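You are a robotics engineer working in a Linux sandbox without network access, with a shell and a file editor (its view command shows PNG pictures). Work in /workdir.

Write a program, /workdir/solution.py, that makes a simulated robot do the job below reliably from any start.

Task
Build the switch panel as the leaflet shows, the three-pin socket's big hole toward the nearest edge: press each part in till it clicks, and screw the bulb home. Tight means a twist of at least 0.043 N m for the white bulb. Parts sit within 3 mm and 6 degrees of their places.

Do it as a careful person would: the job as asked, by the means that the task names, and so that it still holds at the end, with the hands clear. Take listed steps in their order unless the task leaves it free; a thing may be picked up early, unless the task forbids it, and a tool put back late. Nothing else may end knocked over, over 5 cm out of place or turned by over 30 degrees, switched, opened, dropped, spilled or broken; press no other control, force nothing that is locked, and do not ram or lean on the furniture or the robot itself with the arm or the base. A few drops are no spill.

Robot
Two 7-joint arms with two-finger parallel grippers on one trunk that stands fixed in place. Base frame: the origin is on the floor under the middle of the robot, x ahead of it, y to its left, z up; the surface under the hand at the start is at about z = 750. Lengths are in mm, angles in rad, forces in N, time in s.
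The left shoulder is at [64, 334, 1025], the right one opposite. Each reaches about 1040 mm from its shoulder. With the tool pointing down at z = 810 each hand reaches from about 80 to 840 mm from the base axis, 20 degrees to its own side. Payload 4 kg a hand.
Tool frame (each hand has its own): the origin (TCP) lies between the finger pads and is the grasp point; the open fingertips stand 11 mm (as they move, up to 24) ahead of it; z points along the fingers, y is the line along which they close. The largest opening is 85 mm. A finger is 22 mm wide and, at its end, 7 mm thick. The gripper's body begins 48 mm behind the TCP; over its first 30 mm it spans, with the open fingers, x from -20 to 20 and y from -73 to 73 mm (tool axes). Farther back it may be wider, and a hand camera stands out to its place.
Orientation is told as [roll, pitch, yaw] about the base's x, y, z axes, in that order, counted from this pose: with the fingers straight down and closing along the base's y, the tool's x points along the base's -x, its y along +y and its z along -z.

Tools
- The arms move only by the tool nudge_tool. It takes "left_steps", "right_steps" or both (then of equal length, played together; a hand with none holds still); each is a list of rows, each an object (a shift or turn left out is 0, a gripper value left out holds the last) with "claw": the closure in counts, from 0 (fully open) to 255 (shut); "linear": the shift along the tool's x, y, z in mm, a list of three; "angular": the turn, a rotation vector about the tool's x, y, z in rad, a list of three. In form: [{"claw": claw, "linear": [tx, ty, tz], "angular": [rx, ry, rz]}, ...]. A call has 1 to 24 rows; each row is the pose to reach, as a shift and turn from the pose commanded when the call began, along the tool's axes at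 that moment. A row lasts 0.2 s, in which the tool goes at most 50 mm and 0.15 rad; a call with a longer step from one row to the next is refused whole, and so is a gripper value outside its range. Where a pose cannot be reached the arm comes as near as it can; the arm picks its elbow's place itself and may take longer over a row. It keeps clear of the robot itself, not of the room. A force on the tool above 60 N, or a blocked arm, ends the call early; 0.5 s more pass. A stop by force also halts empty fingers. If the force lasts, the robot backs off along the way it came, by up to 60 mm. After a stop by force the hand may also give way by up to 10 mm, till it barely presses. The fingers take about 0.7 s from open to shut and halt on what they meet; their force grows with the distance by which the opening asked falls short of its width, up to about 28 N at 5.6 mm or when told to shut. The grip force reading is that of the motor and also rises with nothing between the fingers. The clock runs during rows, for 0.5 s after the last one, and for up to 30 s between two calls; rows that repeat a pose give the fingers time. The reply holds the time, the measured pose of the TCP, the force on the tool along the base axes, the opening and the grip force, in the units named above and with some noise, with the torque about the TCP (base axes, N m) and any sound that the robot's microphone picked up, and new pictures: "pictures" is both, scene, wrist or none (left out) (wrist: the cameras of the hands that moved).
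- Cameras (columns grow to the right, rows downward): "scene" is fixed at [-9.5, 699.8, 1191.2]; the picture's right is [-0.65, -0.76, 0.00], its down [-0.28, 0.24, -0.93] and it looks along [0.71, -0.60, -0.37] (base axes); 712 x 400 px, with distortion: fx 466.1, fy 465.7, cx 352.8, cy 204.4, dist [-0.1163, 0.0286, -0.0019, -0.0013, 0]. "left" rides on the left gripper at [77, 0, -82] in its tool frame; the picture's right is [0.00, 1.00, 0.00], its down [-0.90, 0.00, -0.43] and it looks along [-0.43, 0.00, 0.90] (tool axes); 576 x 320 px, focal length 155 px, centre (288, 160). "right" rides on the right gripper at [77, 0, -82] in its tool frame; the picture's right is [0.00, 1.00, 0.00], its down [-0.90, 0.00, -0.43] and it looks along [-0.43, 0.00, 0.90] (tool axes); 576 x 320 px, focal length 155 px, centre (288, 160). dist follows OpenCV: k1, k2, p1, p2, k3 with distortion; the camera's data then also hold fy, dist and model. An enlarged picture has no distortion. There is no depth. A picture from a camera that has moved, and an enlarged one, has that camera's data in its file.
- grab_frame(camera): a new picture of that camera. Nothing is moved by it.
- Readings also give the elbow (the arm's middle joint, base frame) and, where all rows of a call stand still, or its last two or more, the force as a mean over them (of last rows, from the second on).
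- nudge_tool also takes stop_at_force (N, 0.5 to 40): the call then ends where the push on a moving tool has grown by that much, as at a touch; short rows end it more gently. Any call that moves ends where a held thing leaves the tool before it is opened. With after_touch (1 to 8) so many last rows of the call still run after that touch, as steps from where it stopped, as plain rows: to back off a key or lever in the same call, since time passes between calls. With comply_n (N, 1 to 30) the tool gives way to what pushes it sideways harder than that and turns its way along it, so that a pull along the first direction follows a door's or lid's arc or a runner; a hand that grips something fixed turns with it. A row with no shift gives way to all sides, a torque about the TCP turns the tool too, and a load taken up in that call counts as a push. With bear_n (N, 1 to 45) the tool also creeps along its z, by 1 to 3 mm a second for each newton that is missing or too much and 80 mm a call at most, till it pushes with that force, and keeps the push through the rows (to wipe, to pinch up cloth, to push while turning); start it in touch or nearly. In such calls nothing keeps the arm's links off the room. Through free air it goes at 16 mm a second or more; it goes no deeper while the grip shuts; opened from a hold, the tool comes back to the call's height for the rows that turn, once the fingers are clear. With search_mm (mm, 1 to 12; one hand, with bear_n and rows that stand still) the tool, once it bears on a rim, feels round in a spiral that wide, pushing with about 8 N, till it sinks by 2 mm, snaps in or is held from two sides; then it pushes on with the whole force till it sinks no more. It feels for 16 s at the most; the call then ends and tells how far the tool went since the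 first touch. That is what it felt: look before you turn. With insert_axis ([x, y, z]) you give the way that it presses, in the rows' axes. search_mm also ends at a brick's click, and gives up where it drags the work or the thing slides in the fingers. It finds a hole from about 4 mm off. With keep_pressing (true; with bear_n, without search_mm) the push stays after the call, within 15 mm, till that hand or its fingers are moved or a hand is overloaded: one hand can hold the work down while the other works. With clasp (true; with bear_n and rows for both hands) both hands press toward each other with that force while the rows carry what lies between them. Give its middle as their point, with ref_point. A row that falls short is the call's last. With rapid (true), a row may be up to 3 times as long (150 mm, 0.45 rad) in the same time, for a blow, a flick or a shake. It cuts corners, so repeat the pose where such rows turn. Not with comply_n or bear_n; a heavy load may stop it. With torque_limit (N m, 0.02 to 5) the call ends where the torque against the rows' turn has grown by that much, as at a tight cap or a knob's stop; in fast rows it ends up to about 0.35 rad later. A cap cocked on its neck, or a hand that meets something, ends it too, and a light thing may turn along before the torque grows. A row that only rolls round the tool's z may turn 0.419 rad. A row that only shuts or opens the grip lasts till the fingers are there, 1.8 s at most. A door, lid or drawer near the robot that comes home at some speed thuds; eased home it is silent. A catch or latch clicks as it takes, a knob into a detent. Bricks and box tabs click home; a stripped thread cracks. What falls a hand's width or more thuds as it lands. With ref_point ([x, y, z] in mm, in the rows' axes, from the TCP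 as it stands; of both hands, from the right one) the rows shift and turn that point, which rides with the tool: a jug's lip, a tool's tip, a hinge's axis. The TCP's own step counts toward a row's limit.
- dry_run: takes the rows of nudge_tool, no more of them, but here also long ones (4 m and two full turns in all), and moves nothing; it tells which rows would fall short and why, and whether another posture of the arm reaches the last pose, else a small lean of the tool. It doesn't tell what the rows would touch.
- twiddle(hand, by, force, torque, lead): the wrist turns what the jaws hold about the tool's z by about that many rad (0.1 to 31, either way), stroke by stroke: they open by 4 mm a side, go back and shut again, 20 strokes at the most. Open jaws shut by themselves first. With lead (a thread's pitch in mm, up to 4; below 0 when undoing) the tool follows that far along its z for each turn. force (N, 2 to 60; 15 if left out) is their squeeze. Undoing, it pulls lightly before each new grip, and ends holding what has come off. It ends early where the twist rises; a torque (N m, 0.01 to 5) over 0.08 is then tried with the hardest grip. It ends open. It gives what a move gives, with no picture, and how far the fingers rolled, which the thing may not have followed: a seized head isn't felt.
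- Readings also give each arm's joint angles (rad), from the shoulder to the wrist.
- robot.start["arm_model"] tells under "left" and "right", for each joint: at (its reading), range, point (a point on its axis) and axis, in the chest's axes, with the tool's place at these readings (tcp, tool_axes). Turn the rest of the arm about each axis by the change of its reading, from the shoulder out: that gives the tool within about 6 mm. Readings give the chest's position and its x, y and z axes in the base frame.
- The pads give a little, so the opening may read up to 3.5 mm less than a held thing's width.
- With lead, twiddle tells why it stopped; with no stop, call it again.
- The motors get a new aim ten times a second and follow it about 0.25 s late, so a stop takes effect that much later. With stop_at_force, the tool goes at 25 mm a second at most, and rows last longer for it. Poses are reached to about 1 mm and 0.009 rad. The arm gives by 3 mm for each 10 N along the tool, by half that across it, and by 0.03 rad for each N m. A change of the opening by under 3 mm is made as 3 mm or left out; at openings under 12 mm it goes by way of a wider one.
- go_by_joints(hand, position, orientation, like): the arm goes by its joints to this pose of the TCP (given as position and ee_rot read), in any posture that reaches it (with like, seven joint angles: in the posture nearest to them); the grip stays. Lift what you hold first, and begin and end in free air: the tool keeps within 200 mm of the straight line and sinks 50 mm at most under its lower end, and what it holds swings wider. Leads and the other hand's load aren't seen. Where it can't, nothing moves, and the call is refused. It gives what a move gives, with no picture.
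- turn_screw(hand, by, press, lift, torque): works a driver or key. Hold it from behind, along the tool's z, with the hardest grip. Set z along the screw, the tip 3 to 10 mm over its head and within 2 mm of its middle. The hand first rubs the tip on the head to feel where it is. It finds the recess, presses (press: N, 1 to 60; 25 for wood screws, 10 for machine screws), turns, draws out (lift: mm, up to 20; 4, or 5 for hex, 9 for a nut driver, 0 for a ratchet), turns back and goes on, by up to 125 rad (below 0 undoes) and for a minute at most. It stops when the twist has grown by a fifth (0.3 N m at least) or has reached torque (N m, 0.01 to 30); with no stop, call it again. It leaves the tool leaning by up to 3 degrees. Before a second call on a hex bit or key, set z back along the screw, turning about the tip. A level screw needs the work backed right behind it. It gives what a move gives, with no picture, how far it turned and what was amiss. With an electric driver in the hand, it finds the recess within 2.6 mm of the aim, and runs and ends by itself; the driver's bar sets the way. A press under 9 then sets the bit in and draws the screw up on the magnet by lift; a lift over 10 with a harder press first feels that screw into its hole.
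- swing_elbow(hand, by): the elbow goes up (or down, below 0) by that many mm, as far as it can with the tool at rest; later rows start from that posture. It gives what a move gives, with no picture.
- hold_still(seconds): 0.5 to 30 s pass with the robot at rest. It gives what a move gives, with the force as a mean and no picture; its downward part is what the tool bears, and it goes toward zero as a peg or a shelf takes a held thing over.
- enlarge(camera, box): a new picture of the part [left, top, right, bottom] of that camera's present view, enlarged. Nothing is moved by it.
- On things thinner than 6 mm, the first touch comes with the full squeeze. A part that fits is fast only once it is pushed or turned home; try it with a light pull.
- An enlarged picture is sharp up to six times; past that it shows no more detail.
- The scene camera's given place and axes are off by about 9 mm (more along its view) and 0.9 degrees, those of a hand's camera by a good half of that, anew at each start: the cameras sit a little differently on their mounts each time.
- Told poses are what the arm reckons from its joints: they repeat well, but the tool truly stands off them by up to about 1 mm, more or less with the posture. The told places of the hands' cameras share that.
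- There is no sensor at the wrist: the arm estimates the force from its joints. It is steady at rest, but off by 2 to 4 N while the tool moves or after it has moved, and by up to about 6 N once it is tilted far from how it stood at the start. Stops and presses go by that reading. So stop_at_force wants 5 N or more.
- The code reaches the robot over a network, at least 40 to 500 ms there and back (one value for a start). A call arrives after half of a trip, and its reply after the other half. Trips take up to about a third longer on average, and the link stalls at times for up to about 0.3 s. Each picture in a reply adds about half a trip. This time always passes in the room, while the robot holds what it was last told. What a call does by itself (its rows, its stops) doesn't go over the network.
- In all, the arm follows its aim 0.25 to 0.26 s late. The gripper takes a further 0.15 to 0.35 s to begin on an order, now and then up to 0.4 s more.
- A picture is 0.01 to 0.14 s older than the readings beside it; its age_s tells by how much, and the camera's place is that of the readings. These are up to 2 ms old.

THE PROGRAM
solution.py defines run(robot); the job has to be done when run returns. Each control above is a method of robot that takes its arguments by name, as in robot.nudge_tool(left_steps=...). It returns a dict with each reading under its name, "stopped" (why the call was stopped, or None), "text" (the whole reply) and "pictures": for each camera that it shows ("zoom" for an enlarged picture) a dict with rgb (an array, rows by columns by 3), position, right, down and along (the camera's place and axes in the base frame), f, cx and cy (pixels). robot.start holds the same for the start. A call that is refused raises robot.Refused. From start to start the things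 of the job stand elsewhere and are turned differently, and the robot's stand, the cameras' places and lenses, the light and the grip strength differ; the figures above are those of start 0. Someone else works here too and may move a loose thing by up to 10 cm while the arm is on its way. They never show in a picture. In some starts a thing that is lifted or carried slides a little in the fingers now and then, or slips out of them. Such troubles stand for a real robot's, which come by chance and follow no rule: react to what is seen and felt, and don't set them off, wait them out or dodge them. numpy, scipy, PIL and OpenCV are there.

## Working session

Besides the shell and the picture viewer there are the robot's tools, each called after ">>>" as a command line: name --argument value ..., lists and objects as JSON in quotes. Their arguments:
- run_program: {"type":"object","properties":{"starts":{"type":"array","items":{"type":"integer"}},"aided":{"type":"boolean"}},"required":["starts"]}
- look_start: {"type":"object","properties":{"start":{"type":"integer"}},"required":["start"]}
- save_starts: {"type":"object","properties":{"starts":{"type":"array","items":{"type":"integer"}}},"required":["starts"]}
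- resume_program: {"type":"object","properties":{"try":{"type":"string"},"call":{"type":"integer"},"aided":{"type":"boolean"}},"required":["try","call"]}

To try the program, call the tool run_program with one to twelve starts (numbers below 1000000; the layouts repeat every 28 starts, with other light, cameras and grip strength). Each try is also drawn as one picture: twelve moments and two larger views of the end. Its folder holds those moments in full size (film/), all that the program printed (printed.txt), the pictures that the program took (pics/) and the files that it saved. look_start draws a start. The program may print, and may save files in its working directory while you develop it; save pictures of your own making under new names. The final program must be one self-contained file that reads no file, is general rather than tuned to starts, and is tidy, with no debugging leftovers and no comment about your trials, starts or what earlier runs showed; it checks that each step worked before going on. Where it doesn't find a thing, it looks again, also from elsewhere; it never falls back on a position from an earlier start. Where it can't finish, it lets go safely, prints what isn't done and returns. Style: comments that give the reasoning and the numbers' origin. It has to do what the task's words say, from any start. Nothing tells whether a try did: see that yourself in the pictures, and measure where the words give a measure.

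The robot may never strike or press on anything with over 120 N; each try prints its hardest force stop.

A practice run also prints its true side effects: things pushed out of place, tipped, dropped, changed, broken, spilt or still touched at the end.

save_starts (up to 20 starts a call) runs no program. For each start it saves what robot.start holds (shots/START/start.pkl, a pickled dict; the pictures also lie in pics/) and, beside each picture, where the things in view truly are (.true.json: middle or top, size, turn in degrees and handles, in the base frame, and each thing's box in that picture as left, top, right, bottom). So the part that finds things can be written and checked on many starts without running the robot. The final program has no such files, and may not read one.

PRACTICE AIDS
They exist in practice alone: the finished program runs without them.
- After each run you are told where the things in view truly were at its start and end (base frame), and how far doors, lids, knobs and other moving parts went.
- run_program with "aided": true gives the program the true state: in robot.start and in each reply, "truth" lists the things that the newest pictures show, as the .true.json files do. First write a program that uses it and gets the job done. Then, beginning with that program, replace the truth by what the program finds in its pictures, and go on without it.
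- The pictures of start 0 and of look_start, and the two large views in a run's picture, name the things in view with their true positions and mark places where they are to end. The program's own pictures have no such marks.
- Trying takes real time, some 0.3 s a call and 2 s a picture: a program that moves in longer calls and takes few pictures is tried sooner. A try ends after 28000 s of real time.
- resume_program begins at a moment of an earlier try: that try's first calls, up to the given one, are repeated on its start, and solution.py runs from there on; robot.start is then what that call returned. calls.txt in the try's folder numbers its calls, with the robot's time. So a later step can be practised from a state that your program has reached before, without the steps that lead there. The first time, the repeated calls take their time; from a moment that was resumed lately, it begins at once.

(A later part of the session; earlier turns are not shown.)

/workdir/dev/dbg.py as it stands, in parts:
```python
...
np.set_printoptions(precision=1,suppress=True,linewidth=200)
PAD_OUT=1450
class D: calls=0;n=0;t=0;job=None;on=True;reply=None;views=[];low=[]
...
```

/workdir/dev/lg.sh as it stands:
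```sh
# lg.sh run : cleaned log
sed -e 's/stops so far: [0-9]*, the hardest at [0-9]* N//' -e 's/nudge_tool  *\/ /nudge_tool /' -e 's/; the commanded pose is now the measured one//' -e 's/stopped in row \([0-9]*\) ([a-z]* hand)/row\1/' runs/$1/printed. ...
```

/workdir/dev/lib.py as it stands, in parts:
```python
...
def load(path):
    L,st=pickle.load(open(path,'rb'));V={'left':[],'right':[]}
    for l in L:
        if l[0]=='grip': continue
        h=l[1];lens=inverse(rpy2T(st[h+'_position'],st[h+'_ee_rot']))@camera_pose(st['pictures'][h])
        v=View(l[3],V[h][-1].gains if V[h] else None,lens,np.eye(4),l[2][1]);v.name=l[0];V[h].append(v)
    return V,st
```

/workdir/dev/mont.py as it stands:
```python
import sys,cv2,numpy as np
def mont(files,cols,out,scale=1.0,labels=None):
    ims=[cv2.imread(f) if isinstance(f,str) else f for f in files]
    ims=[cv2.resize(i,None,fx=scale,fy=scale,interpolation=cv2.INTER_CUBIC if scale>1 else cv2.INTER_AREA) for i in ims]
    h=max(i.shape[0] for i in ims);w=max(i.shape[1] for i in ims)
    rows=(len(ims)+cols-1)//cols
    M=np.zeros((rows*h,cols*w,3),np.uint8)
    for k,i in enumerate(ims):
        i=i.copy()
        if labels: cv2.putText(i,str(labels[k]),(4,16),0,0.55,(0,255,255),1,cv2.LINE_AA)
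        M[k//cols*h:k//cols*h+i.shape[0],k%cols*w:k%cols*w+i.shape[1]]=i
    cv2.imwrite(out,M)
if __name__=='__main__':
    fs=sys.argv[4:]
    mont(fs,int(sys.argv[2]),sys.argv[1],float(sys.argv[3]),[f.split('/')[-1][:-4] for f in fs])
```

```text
truly, at the start (base frame, mm): switch panel box middle [643.0, 2.0, 777.0], turned -98.0 degrees; white switch middle [452.0, -76.0, 762.0], turned -53.0 degrees; white switch middle [353.0, 221.0, 762.0], turned -141.0 degrees; white switch middle [472.0, 111.0, 762.0], turned 140.0 degrees; white switch middle [433.0, 365.0, 762.0], turned 125.0 degrees; white switch middle [849.0, 337.0, 762.0], turned -154.0 degrees; white switch middle [460.0, 231.0, 762.0], turned -166.0 degrees; porcelain fuse middle [752.0, 247.0, 762.0], turned -174.0 degrees; porcelain fuse middle [558.0, 269.0, 762.0], turned -119.0 degrees; porcelain fuse middle [574.0, 360.0, 762.0], turned 109.0 degrees; red indicator middle [424.0, -442.0, 762.0], turned 64.0 degrees; two-pin socket middle [656.0, -467.0, 762.0], turned 20.0 degrees; three-pin socket middle [541.0, -291.0, 762.0], turned -21.0 degrees; fan regulator middle [483.0, -170.0, 767.0], turned -175.0 degrees; batten holder middle [558.0, -449.0, 772.0], turned -88.0 degrees; blue knob middle [617.0, -283.0, 758.0], turned 45.0 degrees
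truly, at the end (base frame, mm): switch panel box middle [644.0, 2.0, 777.0], turned -98.0 degrees; white switch middle [590.0, -46.0, 791.0], turned -98.0 degrees; white switch middle [602.0, 33.0, 791.0], turned 82.0 degrees; white switch middle [596.0, -6.0, 791.0], turned -98.0 degrees; white switch middle [619.0, 152.0, 791.0], turned 82.0 degrees; white switch middle [608.0, 73.0, 791.0], turned -99.0 degrees; white switch middle [614.0, 113.0, 791.0], turned 82.0 degrees; porcelain fuse middle [700.0, 99.0, 811.0], turned 82.0 degrees; porcelain fuse middle [706.0, 140.0, 811.0], turned -98.0 degrees; porcelain fuse middle [694.0, 57.0, 811.0], turned 82.0 degrees; red indicator middle [585.0, -85.0, 791.0], turned -98.0 degrees; two-pin socket middle [578.0, -130.0, 788.0], turned -98.0 degrees; three-pin socket middle [687.0, 6.0, 788.0], turned -98.0 degrees; fan regulator middle [678.0, -55.0, 794.0], turned 82.0 degrees; batten holder middle [667.0, -129.0, 802.0], turned -97.0 degrees; blue knob middle [678.0, -55.0, 809.0], turned -114.0 degrees
 F [-3.1 -1.3 -0.5] w 43.5
    line #451  z 887.6 err [-0.8  0.1 -0.3] 0.3 deg F [-2.6 -0.9  0. ] w 43.5
    line #452 14 z 876.9 err [ 0.   0.5 -0. ] 0.3 deg F [-2.1 -0.9 -0.1] w 43.5
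    line #453 7 z 873.7 err [ 0.3 -0.5  2.1] 0.5 deg F [-3.2 -2.1  4.1] w 43.5
    letgo jumped [-0.2  0.3 -2. ]
    fit110 see_panel q 0.97 [642.7   2.6 791.6] [-0.2  0.6 -0.4 -0.  -0.1 -0. ]
    fit111 see_seated q 0.99 [ 666.  -128.1  812.7] [ 0.   0.  -0.  -0.1  0.9  0. ]
    fit112 see_panel q 0.98 [642.7   2.7 791.6] [-0.2  0.6 -0.4 -0.  -0.1 -0. ]
    line #461  z 869.7 err [-0.1 -0.4  0. ] 0.6 deg F [-0.4  0.4  0.9] w 65.6
      #462 twiddle fingers rolled: 12.462 / strokes: 7 / stopped: the twist at the wrist rose to the torque asked for
      #463 twiddle fingers rolled: 0.052 / strokes: 2 / stopped: the twist at the wrist rose to the torque asked for
    fit113 see_panel q 0.98 [642.8   2.6 791.7] [-0.1  0.5 -0.3 -0.  -0.1 -0.1]
    fit114 see_seated q 1.00 [ 666.1 -128.1  806. ] [ 0.   0.  -2.2 -0.1  1.  -0. ]
The panel is built.
real 1273
..........................................................................................................................................................................................................................................................................................................................................................................................................................................................................................................................................................................................................................................................................................................................................................................................................................................................................................................................................................................................................................................................................................................................................................................................................................................................................................................................................................................................................................................................................................................

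start 11: the program ran to its end; ended at 1124 s after 577 calls; force stops 0; side effects: none; picture: runs/023_start11/film.png
truly, at the start (base frame, mm): switch panel box middle [429.0, -32.0, 777.0], turned 166.0 degrees; white switch middle [434.0, 169.0, 762.0], turned 80.0 degrees; white switch middle [316.0, 170.0, 762.0], turned -22.0 degrees; white switch middle [596.0, 296.0, 762.0], turned 125.0 degrees; white switch middle [501.0, 143.0, 762.0], turned -176.0 degrees; white switch middle [794.0, 349.0, 762.0], turned 30.0 degrees; white switch middle [703.0, 341.0, 762.0], turned -22.0 degrees; porcelain fuse middle [604.0, 207.0, 762.0], turned 166.0 degrees; porcelain fuse middle [704.0, 69.0, 762.0], turned -71.0 degrees; porcelain fuse middle [513.0, 271.0, 762.0], turned -109.0 degrees; red indicator middle [721.0, -114.0, 762.0], turned 139.0 degrees; two-pin socket middle [678.0, -49.0, 762.0], turned -101.0 degrees; three-pin socket middle [505.0, -236.0, 762.0], turned -109.0 degrees; fan regulator middle [548.0, -373.0, 767.0], turned -105.0 degrees; batten holder middle [786.0, -346.0, 772.0], turned -40.0 degrees; blue knob middle [716.0, -197.0, 758.0], turned -84.0 degrees
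truly, at the end (base frame, mm): switch panel box middle [429.0, -32.0, 777.0], turned 166.0 degrees; white switch middle [503.0, -3.0, 791.0], turned 166.0 degrees; white switch middle [425.0, 17.0, 791.0], turned -14.0 degrees; white switch middle [581.0, -21.0, 791.0], turned 167.0 degrees; white switch middle [542.0, -11.0, 791.0], turned 166.0 degrees; white switch middle [386.0, 25.0, 791.0], turned -14.0 degrees; white switch middle [464.0, 7.0, 791.0], turned 167.0 degrees; porcelain fuse middle [520.0, -97.0, 811.0], turned 166.0 degrees; porcelain fuse middle [561.0, -107.0, 811.0], turned 166.0 degrees; porcelain fuse middle [479.0, -87.0, 811.0], turned 167.0 degrees; red indicator middle [347.0, 35.0, 790.0], turned -14.0 degrees; two-pin socket middle [303.0, 46.0, 788.0], turned -14.0 degrees; three-pin socket middle [429.0, -75.0, 788.0], turned 166.0 degrees; fan regulator middle [368.0, -61.0, 794.0], turned -13.0 degrees; batten holder middle [296.0, -43.0, 802.0], turned 78.0 degrees; blue knob middle [368.0, -61.0, 809.0], turned -97.0 degrees
line #557  z 888.3 err [ 0.2  0.1 -0.2] 0.3 deg F [ 1.8 -0.5  0.5] w 44.5
    line #558 14 z 877.7 err [ 0.1 -0.2  0.2] 0.3 deg F [ 0.  -0.3 -0.4] w 44.5
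    line #559 7 z 874.0 err [-0.3  0.   1.8] 0.1 deg F [0.4 0.4 5.5] w 44.5
    fit140 see_panel q 0.91 [429.  -31.9 791.4] [-0.4 -0.1 -0.6 -0.  -0.   0.1]
    fit141 see_seated q 0.98 [296.7 -43.5 812.2] [ 0.  -0.  -0.5 -0.   0.3 -0. ]
    fit142 see_panel q 0.90 [429.1 -31.9 791.4] [-0.3 -0.1 -0.6 -0.  -0.   0.1]
    line #568  z 868.8 err [-0.9 -0.1 -0.4] 0.5 deg F [0.3 0.1 0.1] w 65.3
    line #569  z 868.9 err [ 0.4 -0.2 -0.3] 0.3 deg F [-0.8 -0.6 -0.3] w 65.3
      #570 twiddle fingers rolled: 12.27 / strokes: 7 / stopped: the twist at the wrist rose to the torque asked for
      #571 twiddle fingers rolled: 0.035 / strokes: 2 / stopped: the twist at the wrist rose to the torque asked for
    fit143 see_panel q 0.91 [429.1 -32.  791.5] [-0.3 -0.1 -0.5 -0.  -0.   0.1]
    fit144 see_seated q 1.00 [296.8 -43.4 805.2] [ 0.  -0.  -1.9  0.   0.3 -0. ]
The panel is built.
real 1478
..........................................................................................................................................................................................................................................................................................................................................................................................................................................................................................................................................................................................................................................................................................................................................................................................................................................................................................................................................................................................................................................................................................................................................................................................................................................................................................................................................................................................................................................................................................................

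start 12: the program ran to its end; ended at 1093 s after 565 calls; force stops 1, the hardest at 60 N; side effects: none; picture: runs/023_start12/film.png
truly, at the start (base frame, mm): switch panel box middle [629.0, -37.0, 777.0], turned -81.0 degrees; white switch middle [422.0, 153.0, 762.0], turned 34.0 degrees; white switch middle [669.0, 377.0, 762.0], turned 109.0 degrees; white switch middle [718.0, 208.0, 762.0], turned 102.0 degrees; white switch middle [498.0, 223.0, 762.0], turned 16.0 degrees; white switch middle [465.0, 25.0, 762.0], turned 60.0 degrees; white switch middle [355.0, 262.0, 762.0], turned -180.0 degrees; porcelain fuse middle [679.0, 276.0, 762.0], turned 73.0 degrees; porcelain fuse middle [579.0, 334.0, 762.0], turned -62.0 degrees; porcelain fuse middle [775.0, 405.0, 762.0], turned 76.0 degrees; red indicator middle [709.0, -462.0, 762.0], turned -9.0 degrees; two-pin socket middle [597.0, -389.0, 762.0], turned -96.0 degrees; three-pin socket middle [386.0, -248.0, 762.0], turned -142.0 degrees; fan regulator middle [793.0, -264.0, 767.0], turned 172.0 degrees; batten holder middle [373.0, -417.0, 772.0], turned -49.0 degrees; blue knob middle [308.0, -254.0, 758.0], turned 71.0 degrees
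truly, at the end (base frame, mm): switch panel box middle [629.0, -37.0, 777.0], turned -81.0 degrees; white switch middle [586.0, -59.0, 791.0], turned 99.0 degrees; white switch middle [580.0, -20.0, 791.0], turned 99.0 degrees; white switch middle [573.0, 20.0, 791.0], turned -81.0 degrees; white switch middle [567.0, 59.0, 791.0], turned -81.0 degrees; white switch middle [593.0, -99.0, 791.0], turned 100.0 degrees; white switch middle [560.0, 99.0, 791.0], turned 100.0 degrees; porcelain fuse middle [660.0, 31.0, 811.0], turned 99.0 degrees; porcelain fuse middle [646.0, 114.0, 811.0], turned 99.0 degrees; porcelain fuse middle [653.0, 72.0, 811.0], turned 99.0 degrees; red indicator middle [599.0, -138.0, 791.0], turned 99.0 degrees; two-pin socket middle [606.0, -183.0, 788.0], turned 99.0 degrees; three-pin socket middle [669.0, -20.0, 788.0], turned -81.0 degrees; fan regulator middle [679.0, -81.0, 794.0], turned -81.0 degrees; batten holder middle [691.0, -154.0, 802.0], turned -171.0 degrees; blue knob middle [679.0, -81.0, 809.0], turned -175.0 degrees
.7] [ 0.8 -0.1 -0.3  0.1 -0.   0.1]
    line #547  z 886.1 err [-0.1 -0.4 -0.1] 0.4 deg F [0.3 3.6 0.7] w 44.4
    line #548 14 z 875.7 err [0.1 0.2 0.5] 0.2 deg F [0.5 3.3 0. ] w 44.4
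    line #549 7 z 872.2 err [ 0.2 -0.4  2.3] 0.1 deg F [-0.4  3.5  5. ] w 44.4
    letgo jumped [ 0.1  0.  -3. ]
    fit115 see_panel q 0.94 [628.3 -37.  791.9] [-0.3 -0.5 -0.1  0.  -0.  -0. ]
    fit116 see_seated q 1.00 [ 690.5 -154.4  812.7] [ 0.   0.  -0.4 -0.1  1.  -0. ]
    fit117 see_panel q 0.96 [628.3 -37.  792. ] [-0.3 -0.4 -0.   0.  -0.  -0. ]
    line #557  z 869.2 err [ 0.2 -0.1 -0.5] 0.2 deg F [-0.6  0.   0.7] w 65.2
      #558 twiddle fingers rolled: 12.462 / strokes: 7 / stopped: the twist at the wrist rose to the torque asked for
      #559 twiddle fingers rolled: 0.035 / strokes: 2 / stopped: the twist at the wrist rose to the torque asked for
    fit118 see_panel q 0.97 [628.4 -37.2 792. ] [-0.2 -0.6  0.   0.  -0.  -0. ]
    fit119 see_seated q 1.00 [ 690.6 -154.5  805.7] [ 0.   0.  -1.9 -0.1  0.8  0. ]
The panel is built.
real 1466
..........................................................................................................................................................................................................................................................................................................................................................................................................................................................................................................................................................................................................................................................................................................................................................................................................................................................................................................................................................................................................................................................................................................................................................................................................................................................................................................................................................................................................................................................................................................

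start 14: the program ran to its end; ended at 94 s after 77 calls; force stops 0; side effects: none; picture: runs/023_start14/film.png
truly, at the start (base frame, mm): switch panel box middle [648.0, 60.0, 777.0], turned -90.0 degrees; white switch middle [468.0, 143.0, 762.0], turned 98.0 degrees; white switch middle [387.0, 156.0, 762.0], turned -42.0 degrees; white switch middle [503.0, 249.0, 762.0], turned -14.0 degrees; white switch middle [751.0, 310.0, 762.0], turned -79.0 degrees; white switch middle [514.0, 470.0, 762.0], turned 91.0 degrees; white switch middle [772.0, 507.0, 762.0], turned 137.0 degrees; porcelain fuse middle [774.0, 222.0, 762.0], turned 180.0 degrees; porcelain fuse middle [641.0, 444.0, 762.0], turned 24.0 degrees; porcelain fuse middle [578.0, 358.0, 762.0], turned -50.0 degrees; red indicator middle [540.0, -222.0, 762.0], turned 87.0 degrees; two-pin socket middle [491.0, -68.0, 762.0], turned -44.0 degrees; three-pin socket middle [452.0, -275.0, 762.0], turned -123.0 degrees; fan regulator middle [385.0, -173.0, 767.0], turned -20.0 degrees; batten holder middle [560.0, -310.0, 772.0], turned 29.0 degrees; blue knob middle [778.0, 26.0, 758.0], turned 113.0 degrees
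truly, at the end (base frame, mm): switch panel box middle [648.0, 60.0, 777.0], turned -90.0 degrees; white switch middle [468.0, 143.0, 762.0], turned 98.0 degrees; white switch middle [387.0, 156.0, 762.0], turned -42.0 degrees; white switch middle [503.0, 249.0, 762.0], turned -14.0 degrees; white switch middle [751.0, 310.0, 762.0], turned -79.0 degrees; white switch middle [514.0, 470.0, 762.0], turned 91.0 degrees; porcelain fuse middle [774.0, 222.0, 762.0], turned 180.0 degrees; porcelain fuse middle [641.0, 444.0, 762.0], turned 24.0 degrees; porcelain fuse middle [578.0, 358.0, 762.0], turned -50.0 degrees; red indicator middle [540.0, -222.0, 762.0], turned 87.0 degrees; two-pin socket middle [491.0, -68.0, 762.0], turned -44.0 degrees; three-pin socket middle [452.0, -275.0, 762.0], turned -123.0 degrees; fan regulator middle [385.0, -173.0, 767.0], turned -20.0 degrees; batten holder middle [560.0, -310.0, 772.0], turned 29.0 degrees; blue knob middle [778.0, 26.0, 758.0], turned 113.0 degrees; white bulb middle [814.0, -244.0, 769.0], turned -162.0 degrees
 hand out of reach, approached as far as the arm can: row 1
      #71 swing_elbow left hand out of reach, approached as far as the arm can: row 1
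      #72 nudge_tool left hand out of reach, approached as far as the arm can: row 5 (row 5: joint 1 at its end (1 is at the shoulder); short by 29.0 mm and 0.052 rad)
      #73 nudge_tool left hand out of reach, approached as far as the arm can: row 1 (row 1: joint 1 at its end (1 is at the shoulder); short by 22.0 mm and 0.035 rad)
      #74 nudge_tool left hand out of reach, approached as far as the arm can: row 1 (row 1: joint 1 at its end (1 is at the shoulder); short by 20.0 mm and 0.035 rad)
Looking again: the left arm fell short of a pose
      #75 swing_elbow left hand out of reach, approached as far as the arm can: row 1
      #77 go_by_joints 
Not done: fuse, fuse, fuse, three-pin socket, batten holder, fan regulator, white switch, white switch, white switch, white switch, white switch, white switch, two-pin socket, red indicator, blue knob, green plug, black plug, bulb
real 100
..........................................................................................................................................................................................................................................................................................................................................................................................................................................................................................................................................................................................................................................................................................................................................................................................................................................................................................................................................................................................................................................................................................................................................................................................................................................................................................................................................................................................................................................................................................................

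start 15: the program ran to its end; ended at 2066 s after 1090 calls; force stops 0; side effects: none; picture: runs/023_start15/film.png
truly, at the start (base frame, mm): switch panel box middle [598.0, 10.0, 777.0], turned -90.0 degrees; white switch middle [402.0, -13.0, 762.0], turned -4.0 degrees; white switch middle [407.0, 345.0, 762.0], turned -10.0 degrees; white switch middle [759.0, 433.0, 762.0], turned -98.0 degrees; white switch middle [745.0, 218.0, 762.0], turned 161.0 degrees; white switch middle [686.0, 309.0, 762.0], turned 1.0 degrees; white switch middle [444.0, 66.0, 762.0], turned 55.0 degrees; porcelain fuse middle [510.0, 310.0, 762.0], turned 166.0 degrees; porcelain fuse middle [597.0, 275.0, 762.0], turned -113.0 degrees; porcelain fuse middle [747.0, 45.0, 762.0], turned 143.0 degrees; red indicator middle [599.0, -410.0, 762.0], turned 145.0 degrees; two-pin socket middle [585.0, -334.0, 762.0], turned -167.0 degrees; three-pin socket middle [501.0, -337.0, 762.0], turned -31.0 degrees; fan regulator middle [587.0, -255.0, 767.0], turned 73.0 degrees; batten holder middle [312.0, -64.0, 772.0], turned -142.0 degrees; blue knob middle [310.0, -302.0, 758.0], turned 169.0 degrees
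truly, at the end (base frame, mm): switch panel box middle [598.0, 10.0, 777.0], turned -90.0 degrees; white switch middle [552.0, -5.0, 791.0], turned 90.0 degrees; white switch middle [552.0, 115.0, 791.0], turned 89.0 degrees; white switch middle [552.0, 75.0, 791.0], turned 90.0 degrees; white switch middle [552.0, 35.0, 791.0], turned -90.0 degrees; white switch middle [553.0, 155.0, 791.0], turned 90.0 degrees; white switch middle [552.0, -45.0, 791.0], turned 90.0 degrees; porcelain fuse middle [640.0, 114.0, 811.0], turned 90.0 degrees; porcelain fuse middle [640.0, 156.0, 811.0], turned 90.0 degrees; porcelain fuse middle [640.0, 72.0, 811.0], turned 90.0 degrees; red indicator middle [552.0, -85.0, 790.0], turned -90.0 degrees; two-pin socket middle [552.0, -130.0, 788.0], turned 90.0 degrees; three-pin socket middle [640.0, 20.0, 788.0], turned -90.0 degrees; fan regulator middle [640.0, -42.0, 794.0], turned -90.0 degrees; batten holder middle [640.0, -116.0, 802.0], turned 0.0 degrees; blue knob middle [640.0, -42.0, 809.0], turned 109.0 degrees
.5 -0.1  0.  -0.   0.1]
    line #1071  z 888.1 err [-0.4 -0.1  0.6] 0.4 deg F [-0.4 -3.8  2.6] w 43.2
    line #1072 14 z 876.2 err [-0.1 -0.2 -0.3] 0.3 deg F [-1.8 -3.9  2. ] w 43.2
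    line #1073 7 z 872.9 err [0.3 0.4 1.7] 0.2 deg F [-2.3 -4.1  4.6] w 43.2
    letgo jumped [ 0.  -0.2 -2. ]
    fit165 see_panel q 0.98 [598.    9.3 791.7] [ 0.  -0.  -0.3  0.1 -0.1  0.1]
    fit166 see_seated q 0.99 [ 640.  -116.8  812.6] [ 0.   0.  -0.1 -0.   1.1 -0. ]
    fit167 see_panel q 0.98 [597.9   9.3 791.7] [ 0.  -0.  -0.3  0.1 -0.1  0.1]
    line #1081  z 869.3 err [ 0.1  0.  -0.3] 0.4 deg F [-0.1 -1.8  2.2] w 65.5
      #1082 twiddle fingers rolled: 12.444 / strokes: 7 / stopped: the twist at the wrist rose to the torque asked for
      #1083 twiddle fingers rolled: 0.035 / strokes: 2 / stopped: the twist at the wrist rose to the torque asked for
    fit168 see_panel q 0.98 [597.9   9.2 791.7] [ 0.  -0.1 -0.3  0.  -0.1  0. ]
    fit169 see_seated q 1.00 [ 639.9 -116.8  805.5] [ 0.   0.  -2.6 -0.1  1.   0. ]
The panel is built.
real 2508
..........................................................................................................................................................................................................................................................................................................................................................................................................................................................................................................................................................................................................................................................................................................................................................................................................................................................................................................................................................................................................................................................................................................................................................................................................................................................................................................................................................................................................................................................................................................
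```

```bash
cd /workdir && sed -i 's/PAD_OUT=1450/PAD_OUT=2600/' dev/dbg.py && cat > dev/sm.sh <<'E'
for d in runs/$1_*; do echo "== $d: presses $(grep -c 'pressed 30' $d/printed.txt)/$(grep -c 'pressed 38' $d/printed.txt)/$(grep -c 'pressed 45' $d/printed.txt) search $(grep -c 'since the first touch' $d/printed.txt) askew $(grep -c ' askew ' $d/printed.txt) thud $(grep -c 'thud' $d/printed.txt) $(grep -E 'Not done|built|Error' $d/printed.txt | cut -c1-50)"; grep -E "Looking again|NEW \[\(|missing \['|passed its limit|go_by" $d/printed.txt | sed 's/ low .*//; s/stopped in row.*force on the tool//; s/(the readings.*//; s/Looking again/LA/' | cut -c1-130 | uniq -c | sed 's/^ *1 //' | head -${2:-8}; done
E
sh dev/sm.sh 023 12
```

```text
== runs/023_start0: presses 13/1/1 search 4 askew 0 thud 0 The panel is built.
LA: the fuse isn't where it was seen
LA: the black plug doesn't click home
== runs/023_start10: presses 10/0/0 search 0 askew 0 thud 0 The panel is built.
== runs/023_start11: presses 6/0/0 search 1 askew 0 thud 0 The panel is built.
      #127 go_by_joints 
LA: the green plug doesn't sit in the fingers as it should
  NEW [('green plug', [546.0, -276.0, 759.0], -0.0)]
== runs/023_start12: presses 11/1/0 search 1 askew 1 thud 0 The panel is built.
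      #261 nudge_tool heard: snap /  passed its limit at 60 N 
LA: the white switch isn't where it was seen
  NEW [('white switch', [668.0, 376.0, 762.0], 0.19)]
== runs/023_start14: presses 0/0/0 search 0 askew 0 thud 0 Not done: fuse, fuse, fuse, three-pin socket, batt
      8 LA: the left arm fell short of a pose
      #77 go_by_joints 
== runs/023_start15: presses 9/0/0 search 2 askew 23 thud 0 The panel is built.
LA: the three-pin socket doesn't come up
  NEW [('three-pin socket', [504.0, -333.0, 766.0], 1.0)]
LA: the left arm was stopped on its way: stopped in row 21 (left hand): the held thing left the tool; the commanded pose is now th
  NEW [('white switch', [405.0, 84.0, 764.0], -1.0)]
      #455 go_by_joints 
LA: the left arm was stopped on its way: stopped in row 14 (left hand): the held thing left the tool; the commanded pose is now th
  NEW [('white switch', [394.0, 0.0, 764.0], -1.0)]
      3 LA: the white switch can't be turned the right way
LA: the right arm was stopped on its way: stopped in row 5 (right hand): the held thing left the tool; the commanded pose is now t
  NEW [('white switch', [478.0, -260.0, 762.0], 0.19)]
== runs/023_start4: presses 11/0/0 search 4 askew 1 thud 0 The panel is built.
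LA: the fuse isn't where it was seen
  NEW [('fuse', [496.0, 315.0, 763.0], -0.26)]
      #356 nudge_tool heard: snap /  passed its limit at 60 N 
== runs/023_start5: presses 11/0/0 search 2 askew 0 thud 0 The panel is built.
LA: the left arm was stopped on its way: stopped in row 12 (left hand): the held thing left the tool; the commanded pose is now th
  NEW [('white switch', [526.0, 212.0, 762.0], 0.19)]
== runs/023_start6: presses 12/1/1 search 5 askew 0 thud 0 Not done: black plug, bulb
LA: the fuse doesn't go into its place
  NEW [('fuse', [555.0, 329.0, 762.0], -0.0)]
LA: the right arm was stopped on its way: stopped in row 5 (right hand): the held thing left the tool; the commanded pose is now t
  NEW [('three-pin socket', [444.0, -287.0, 766.0], 1.0)]
LA: the right arm was stopped on its way: stopped in row 7 (right hand): the held thing left the tool; the commanded pose is now t
  NEW [('three-pin socket', [532.0, -197.0, 766.0], 1.0)]
      #387 nudge_tool heard: snap /  passed its limit at 60 N 
LA: the black plug isn't in its place
  SURVEY #715 1 missing ['black plug']
LA: no black plug is to be seen
  SURVEY #747 1 missing ['black plug']
LA: no black plug is to be seen
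== runs/023_start7: presses 3/0/0 search 0 askew 0 thud 0 Not done: three-pin socket, batten holder, fan reg
LA: the right arm was stopped on its way: stopped in row 15 (right hand): the held thing left the tool; the commanded pose is now 
  NEW [('three-pin socket', [195.0, -12.0, 774.0], 0.52)]
LA: no hand can get at the three-pin socket
  NEW [('three-pin socket', [195.0, 28.0, 774.0], 0.52)]
LA: no hand can get at the three-pin socket
  NEW [('three-pin socket', [195.0, 19.0, 774.0], 0.52)]
      2 LA: no hand can get at the three-pin socket
  NEW [('three-pin socket', [368.0, 7.0, 766.0], 1.0)]
      2 LA: no hand can get at the three-pin socket
  NEW [('three-pin socket', [195.0, 9.0, 774.0], 0.52)]
LA: no hand can get at the three-pin socket
== runs/023_start8: presses 9/0/0 search 0 askew 0 thud 0 The panel is built.
LA: the white switch isn't in the fingers
  NEW [('white switch', [707.0, 259.0, 762.0], 0.19)]
== runs/023_start9: presses 12/0/0 search 5 askew 0 thud 0 The panel is built.
```

```bash
cd /workdir && sh dev/lg.sh 023_start14 200 | head -14; head -30 runs/023_start14/calls.txt | cut -c1-150; python3 - <<'E'
import pickle
s=pickle.load(open('/workdir/shots/14/start.pkl','rb'))
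for h in('left','right'): print(s[h+'_position'],s[h+'_ee_rot'],s[h+'_joint angles'],s[h+'_elbow']); 
print(s['arm_model']['left']['range'])
import glob
for n in range(28):
    s=pickle.load(open(f'/workdir/shots/{n}/start.pkl','rb'));print(n,[round(x,1) for x in s['left_joint angles']],[round(x,1) for x in s['right_joint angles']])
E
```

```text
      #9 nudge_tool left hand out of reach, approached as far as the arm can: row 5 (row 5: joint 1 at its end (1 is at the shoulder); short by 20.0 mm and 0.035 rad)
      #10 nudge_tool left hand out of reach, approached as far as the arm can: row 1 (row 1: joint 1 at its end (1 is at the shoulder); short by 26.0 mm and 0.035 rad)
      #11 nudge_tool left hand out of reach, approached as far as the arm can: row 1 (row 1: joint 1 at its end (1 is at the shoulder); short by 19.0 mm and 0.035 rad)
Looking again: the left arm fell short of a pose
      #12 swing_elbow left hand out of reach, approached as far as the arm can: row 1
      #17 swing_elbow left hand out of reach, approached as far as the arm can: row 1
      #18 nudge_tool left hand out of reach, approached as far as the arm can: row 5 (row 5: joint 1 at its end (1 is at the shoulder); short by 39.0 mm and 0.052 rad)
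      #19 nudge_tool left hand out of reach, approached as far as the arm can: row 1 (row 1: joint 1 at its end (1 is at the shoulder); short by 19.0 mm and 0.035 rad)
      #20 nudge_tool left hand out of reach, approached as far as the arm can: row 1 (row 1: joint 1 at its end (1 is at the shoulder); short by 20.0 mm and 0.035 rad)
Looking again: the left arm fell short of a pose
      #21 swing_elbow left hand out of reach, approached as far as the arm can: row 1
      #26 swing_elbow left hand out of reach, approached as far as the arm can: row 1
      #27 nudge_tool left hand out of reach, approached as far as the arm can: row 5 (row 5: joint 1 at its end (1 is at the shoulder); short by 20.0 mm and 0.035 rad)
      #28 nudge_tool left hand out of reach, approached as far as the arm can: row 1 (row 1: joint 1 at its end (1 is at the shoulder); short by 20.0 mm and 0.035 rad)
1 5.4 s nudge_tool
2 7.1 s nudge_tool
3 9.6 s swing_elbow
4 15.1 s nudge_tool
5 16.7 s nudge_tool
6 16.8 s enlarge
7 17.1 s enlarge
8 17.3 s enlarge
9 19.4 s nudge_tool
10 20.4 s nudge_tool
11 21.3 s nudge_tool
12 22.6 s swing_elbow
13 24.4 s nudge_tool
14 24.6 s enlarge
15 24.8 s enlarge
16 25.0 s enlarge
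17 26.8 s swing_elbow
18 28.5 s nudge_tool
19 29.4 s nudge_tool
20 30.2 s nudge_tool
21 31.2 s swing_elbow
22 33.0 s nudge_tool
23 33.2 s enlarge
24 33.4 s enlarge
25 33.6 s enlarge
26 35.4 s swing_elbow
27 37.5 s nudge_tool
28 38.3 s nudge_tool
29 39.2 s nudge_tool
30 40.3 s swing_elbow
[459.1, 290.9, 1059.2] [0.0, -0.002, 0.0] [2.302, -0.712, 1.468, 1.588, 0.71, 1.625, 2.323] [248.1, 524.0, 1347.0]
[441.3, -129.2, 1049.8] [0.0, 0.0, 0.0] [0.021, 0.372, -0.668, 1.471, 0.232, 1.379, 2.442] [209.9, -332.8, 1418.0]
[[-3.05433, 3.05433], [-2.19911, 2.19911], [-3.05433, 3.05433], [0.03491, 2.53073], [-3.05433, 3.05433], [-2.04204, 2.04204], [-3.05433, 3.05433]]
0 [0.7, 0.4, 1.2, 1.4, -0.4, 1.5, -2.7] [-0.1, 0.3, -0.8, 1.5, 0.2, 1.4, 2.5]
1 [-0.3, 0.5, -0.8, 1.5, 0.4, 1.3, 2.6] [-0.5, 0.5, -1.2, 1.5, 0.5, 1.5, 2.5]
2 [-0.1, 0.5, -0.7, 1.4, 0.3, 1.3, 2.6] [-0.6, 0.6, -1.2, 1.6, 0.6, 1.4, 2.4]
3 [0.1, 0.4, -0.5, 1.3, 0.2, 1.5, 2.5] [0.5, 0.6, 0.9, 1.4, -0.4, 1.4, -2.7]
4 [0.2, 0.6, -0.5, 1.1, 0.3, 1.5, 2.5] [0.5, 0.5, 1.1, 1.4, -0.5, 1.5, -2.5]
5 [-0.5, 0.6, -1.0, 1.4, 0.5, 1.4, 2.7] [0.3, 0.6, -0.4, 1.2, 0.2, 1.4, 2.5]
6 [-0.2, 0.5, -0.8, 1.3, 0.4, 1.4, 2.5] [-0.5, 0.6, -1.2, 1.6, 0.6, 1.4, 2.4]
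7 [-0.0, 0.3, -0.7, 1.4, 0.2, 1.4, 2.5] [-0.5, 0.5, -1.2, 1.5, 0.5, 1.4, 2.5]
8 [-0.2, 0.5, -0.8, 1.4, 0.4, 1.4, 2.5] [-0.4, 0.5, -1.1, 1.4, 0.5, 1.5, 2.5]
9 [0.2, 0.3, -0.4, 1.5, 0.1, 1.4, 2.5] [-0.4, 0.6, -1.1, 1.5, 0.5, 1.4, 2.4]
10 [-0.1, 0.2, -0.6, 1.5, 0.1, 1.5, 2.6] [-0.1, 0.3, -0.7, 1.4, 0.2, 1.5, 2.5]
11 [0.4, 0.4, -0.3, 1.2, 0.1, 1.6, 2.5] [-0.6, 0.5, -1.3, 1.4, 0.5, 1.6, 2.5]
12 [-0.0, 0.5, -0.6, 1.3, 0.3, 1.4, 2.6] [-0.4, 0.5, -1.1, 1.4, 0.5, 1.5, 2.5]
13 [-0.0, 0.3, -0.7, 1.3, 0.2, 1.5, 2.5] [-0.5, 0.6, -1.2, 1.5, 0.5, 1.4, 2.4]
14 [2.3, -0.7, 1.5, 1.6, 0.7, 1.6, 2.3] [0.0, 0.4, -0.7, 1.5, 0.2, 1.4, 2.4]
15 [-0.4, 0.6, -1.2, 1.4, 0.6, 1.5, 2.4] [-0.6, 0.5, -1.5, 1.5, 0.5, 1.6, 2.3]
16 [-0.6, 0.5, -1.2, 1.6, 0.5, 1.4, 2.5] [0.0, 0.4, -0.7, 1.5, 0.2, 1.4, 2.4]
17 [-0.1, 0.2, -0.6, 1.6, 0.1, 1.4, 2.7] [0.0, 0.4, -0.7, 1.5, 0.2, 1.4, 2.5]
18 [0.2, 0.3, -0.4, 1.3, 0.1, 1.5, 2.5] [-0.7, 0.6, -1.4, 1.5, 0.6, 1.5, 2.5]
19 [-0.2, 0.5, -0.8, 1.4, 0.4, 1.4, 2.5] [-0.7, 0.6, -1.5, 1.6, 0.6, 1.5, 2.4]
20 [-0.2, 0.5, -0.9, 1.4, 0.4, 1.4, 2.5] [-0.5, 0.5, -1.1, 1.5, 0.5, 1.4, 2.5]
21 [-0.1, 0.2, -0.6, 1.5, 0.1, 1.5, 2.6] [-0.4, 0.5, -1.1, 1.5, 0.5, 1.3, 2.5]
22 [-0.1, 0.2, -0.6, 1.6, 0.1, 1.4, 2.6] [-0.4, 0.3, -1.1, 1.5, 0.3, 1.5, 2.5]
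23 [-0.3, 0.7, -1.1, 1.4, 0.6, 1.4, 2.3] [-0.6, 0.5, -1.2, 1.4, 0.5, 1.5, 2.6]
24 [0.0, 0.2, -0.5, 1.4, 0.1, 1.5, 2.6] [0.0, 0.5, -0.6, 1.3, 0.3, 1.4, 2.5]
25 [-0.5, 0.4, -1.3, 1.5, 0.4, 1.5, 2.3] [0.0, 0.6, -0.6, 1.3, 0.3, 1.4, 2.5]
26 [0.5, 0.7, -0.3, 0.8, 0.2, 1.7, 2.4] [0.2, 0.4, 0.8, 1.6, -0.3, 1.3, -2.5]
27 [0.2, 0.4, -0.5, 1.4, 0.2, 1.4, 2.5] [-0.4, 0.6, -1.1, 1.5, 0.5, 1.4, 2.5]
```

```bash
cd /workdir && sh dev/lg.sh 023_start6 150 | awk '/black plug (right|left)/{f=1} f' | head -32; sh dev/lg.sh 023_start0 150 | awk '/black plug (right|left)/{f=1} f' | head -48 | grep -v "fit.*see_panel"
```

```text
  t=1279 #642 black plug right [ 422.1 -152.7  762.9] 10 > 10 (-10, 42, 8) w 36 short 0.0 cost 0.2  slack 16
    fit144 see_part q 0.72 [ 421.5 -153.7  762.8] [-0.7 -1.  -0.1 -0.1 -0.   0.1]
    line #646 9 z 791.8 err [-0.4  0.1  0.2] 0.2 deg F [ 1.4  0.2 -0.2] w 51.8
    fit145 see_held q 0.57 [631.   61.6 846.9] [ 0.8  0.5 -0.8  0.   0.   0. ]
    fit146 see_held q 0.61 [630.7  61.6 846.4] [ 0.6  0.5 -1.3  0.1 -0.  -0. ]
    fit147 see_held q 0.76 [628.1  61.5 843. ] [-2.9  0.3  0.3 -0.1  1.4  0. ]
    fit148 see_panel q 0.92 [587.2  52.1 791.6] [-0.4  0.3 -0.4 -0.  -0.   0.3]
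    line #653  z 849.8 err [ 0.3 -0.1  0.3] 0.4 deg F [0.3 0.3 0.1] w 36.0
    line #654 14 z 842.0 err [ 0.1 -0.5  3.5] 0.4 deg F [ 1.2 -0.2  4.7] w 36.0
    bear #655 20 ['comply_n'] z 841.6 d [ 0.4  0.1 -0.4] 0.6 deg F [-0.3 -1.9 19.1] w 36.0
    fit149 see_panel q 0.83 [587.4  51.3 792. ] [-0.2 -0.4  0.   0.   0.   0.1]
      #662 nudge_tool row4: force
    line #662 6 z 859.7 err [ 0.7 -0.4 12.9] 0.3 deg F [ 0.3  0.4 -0.1] w 0.0
    bear #663 30 ['comply_n'] z 859.4 d [ 0.7  0.4 -0.3] 1.9 deg F [-1.1 -0.1 29.9] w 0.0
    pressed 30 right 7v
    fit150 see_panel q 0.97 [587.2  51.9 791.9] [-0.3  0.1 -0.1 -0.  -0.   0.2]
      #669 nudge_tool row3: force
    line #669 6 z 860.3 err [ 0.7  0.3 13. ] 0.4 deg F [ 0.9  2.2 -0.9] w 0.0
    bear #670 38 ['comply_n'] z 859.9 d [ 0.2  0.5 -0.4] 2.2 deg F [-0.7  0.  37. ] w 0.0
    pressed 38 right 29
    fit151 see_panel q 0.92 [587.3  51.1 791.9] [-0.3 -0.7 -0.1  0.   0.   0.1]
      #676 nudge_tool row3: force
    line #676 6 z 860.5 err [-0.1  0.2 13.1] 0.2 deg F [ 2.4  2.5 -0.5] w 0.0
      #677 nudge_tool row10: the arm was blocked
    bear #677 45 ['comply_n'] z 860.2 d [ 0.8  0.3 -0.3] 2.6 deg F [1.6 3.5 1.1] w 0.0
    pressed 45 right 32v
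    fit152 see_panel q 0.88 [587.2  51.1 791.9] [-0.4 -0.6 -0.1  0.   0.   0.1]
    fit153 see_seated q 0.07 [629.3  60.6 808.7] [ 0.   0.   0.5 -0.1  0.1 -0. ]
Looking again: the black plug isn't in its place
    fit154 check_panel q 0.97 [586.9  51.8 792. ] [-0.7  0.  -0.   0.  -0.   0.2]
  SURVEY #715 1 missing ['black plug'] low []
  NEW []
  t=955 #538 black plug right [ 698.4 -336.4  762.9] 29 > 29 (-10, 42, 8) w 36 short 5.2 cost 1.1  slack 16
    fit114 see_part q 1.00 [ 698.7 -336.7  762.6] [ 0.2 -0.2 -0.4 -0.  -0.1  0.2]
    line #544 9 z 789.6 err [ 0.2 -0.4  0.3] 0.1 deg F [ 0.   0.6 -1.2] w 52.0
    fit115 see_held q 0.97 [741.1  71.6 845.3] [ 0.8  0.1 -0.5 -0.   0.1 -0.1]
    fit116 see_held q 0.97 [741.   71.6 845.1] [ 0.7  0.1 -0.7 -0.1  0.4 -0.2]
    line #552  z 843.4 err [-0.2  0.6  0.2] 0.3 deg F [-0.9  0.8 -1. ] w 36.0
    line #553  z 843.2 err [ 0.4 -0.5 -0. ] 0.5 deg F [-0.9  1.2 -1.2] w 36.0
    line #554 14 z 837.5 err [0.3 0.1 5.3] 0.5 deg F [-3.7  1.   5.8] w 36.0
      #555 nudge_tool row3: force
    line #555 7 z 834.3 err [-0.2 -0.2  3.8] 0.2 deg F [-0.8  2.5  0.7] w 36.0
      #562 nudge_tool row5: force
    line #562 6 z 855.5 err [1.4 0.3 8. ] 0.4 deg F [-0.7  1.  -1.3] w 0.0
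    bear #563 30 ['comply_n'] z 854.3 d [ 1.5  1.7 -1.2] 2.1 deg F [-2.1  0.8 28.7] w 0.0
    pressed 30 right 30v
    line #570 6 z 853.3 err [2.4 0.2 6.5] 0.3 deg F [0.  1.6 8.2] w 0.0
    bear #571 38 ['comply_n'] z 852.0 d [ 1.2  0.3 -1.3] 1.0 deg F [-2.2  2.4 38.4] w 0.0
    pressed 38 left 19
      #577 nudge_tool row5: force
    line #577 6 z 853.2 err [ 0.5 -0.4  6.7] 0.4 deg F [-1.5 -1.3  5.2] w 0.0
      #578 nudge_tool row10: the arm was blocked
    bear #578 45 ['comply_n'] z 851.6 d [ 4.  -0.9 -1.6] 2.7 deg F [-1.4  0.2  5.7] w 0.0
    pressed 45 left 32v
    fit122 see_seated q 0.52 [738.8  69.7 803.5] [ 0.  -0.3 -3.5  1.9  1.9  0. ]
Looking again: the black plug doesn't click home
    fit123 check_panel q 0.95 [697.9  61.  792. ] [-0.9  0.  -0.   0.  -0.   0.1]
  SURVEY #616 2 missing [] low [('black plug', [742.0, 70.0, 803.0], 0.67)]
  NEW []
  t=1066 #616 black plug left [742.3  70.3 803.1] 37 > 40 (-10, 42, 8) w 38 short 0.0 cost 1.7  slack 16
    fit124 see_part q 0.99 [742.2  68.6 803.3] [-0.2 -1.7  0.2 -0.   0.1  0.7]
    line #620 9 z 831.3 err [-0.1 -0.1  0. ] 0.3 deg F [ 1.9 -0.3 -1.2] w 54.0
    fit125 see_held q 1.00 [740.3  70.9 847.9] [ 0.1 -0.   0.1  0.   0.1 -0.3]
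    fit126 see_held q 1.00 [740.3  70.9 847.9] [ 0.1 -0.   0.1  0.2  0.2 -0.4]
    line #627  z 842.5 err [ 0.6 -0.7 -0.3] 0.5 deg F [ 1.3 -1.1  1.2] w 38.8
    line #628  z 843.7 err [-0.4  0.1  0.9] 0.3 deg F [2.9 0.9 2.2] w 38.8
    line #629 14 z 837.8 err [1.3 0.  6. ] 0.6 deg F [1.9 1.7 8.6] w 38.8
      #630 nudge_tool the left tool went since the first touch: [-0.5, 0.0, -5.4] / row10: it sank and bears again, or is held from two sides
    bear #630 10 ['search_mm'] z 832.5 d [-0.5 -0.2 -5.3] 0.7 deg F [1.8 0.7 2.7] w 38.8
      #631 nudge_tool heard: snap
    bear #631 20 ['comply_n'] z 826.7 d [-0.9  0.3 -5.8] 0.4 deg F [-2.1  2.1 19. ] w 38.0
  t=1103 #633 bulb left [564.7 -15.8 760.7] 0 > 1 [402.3  30.7 762. ] w 25.6 short 0.0 cost 3.5  slack 16
    fit128 see_part q 0.89 [564.9 -17.1 760.6] [ 0.2 -1.3 -0.1  0.   0.   0.3]
    line #637 9 z 781.9 err [-0.3  0.3  0. ] 0.4 deg F [ 2.6 -1.6  2.9] w 42.0
```

```bash
cd /workdir && ls runs/023_start6/film | tr '\n' ' '; ls runs/023_start6/pics | awk -F_ '$1>676 && $1<716' | grep png | tr '\n' ' '
```

```text
00_0s.png 01_42s.png 02_110s.png 03_155s.png 04_223s.png 05_383s.png 06_531s.png 07_842s.png 08_986s.png 09_1154s.png 10_1422s.png 11_1660s.png 682_zoom.png 689_zoom.png 690_zoom.png 700_zoom.png 706_zoom.png 707_zoom.png 
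```

```bash
cd /workdir && R=runs/023_start6; python3 dev/mont.py view/a.png 3 0.8 $R/f144.jpg $R/f145.jpg $R/f147.jpg $R/f153.jpg $R/pics/706_zoom.png $R/pics/707_zoom.png runs/023_start0/f122.jpg runs/023_start0/f124.jpg runs/023_start0/f115.jpg
```

```text
(no output)
```

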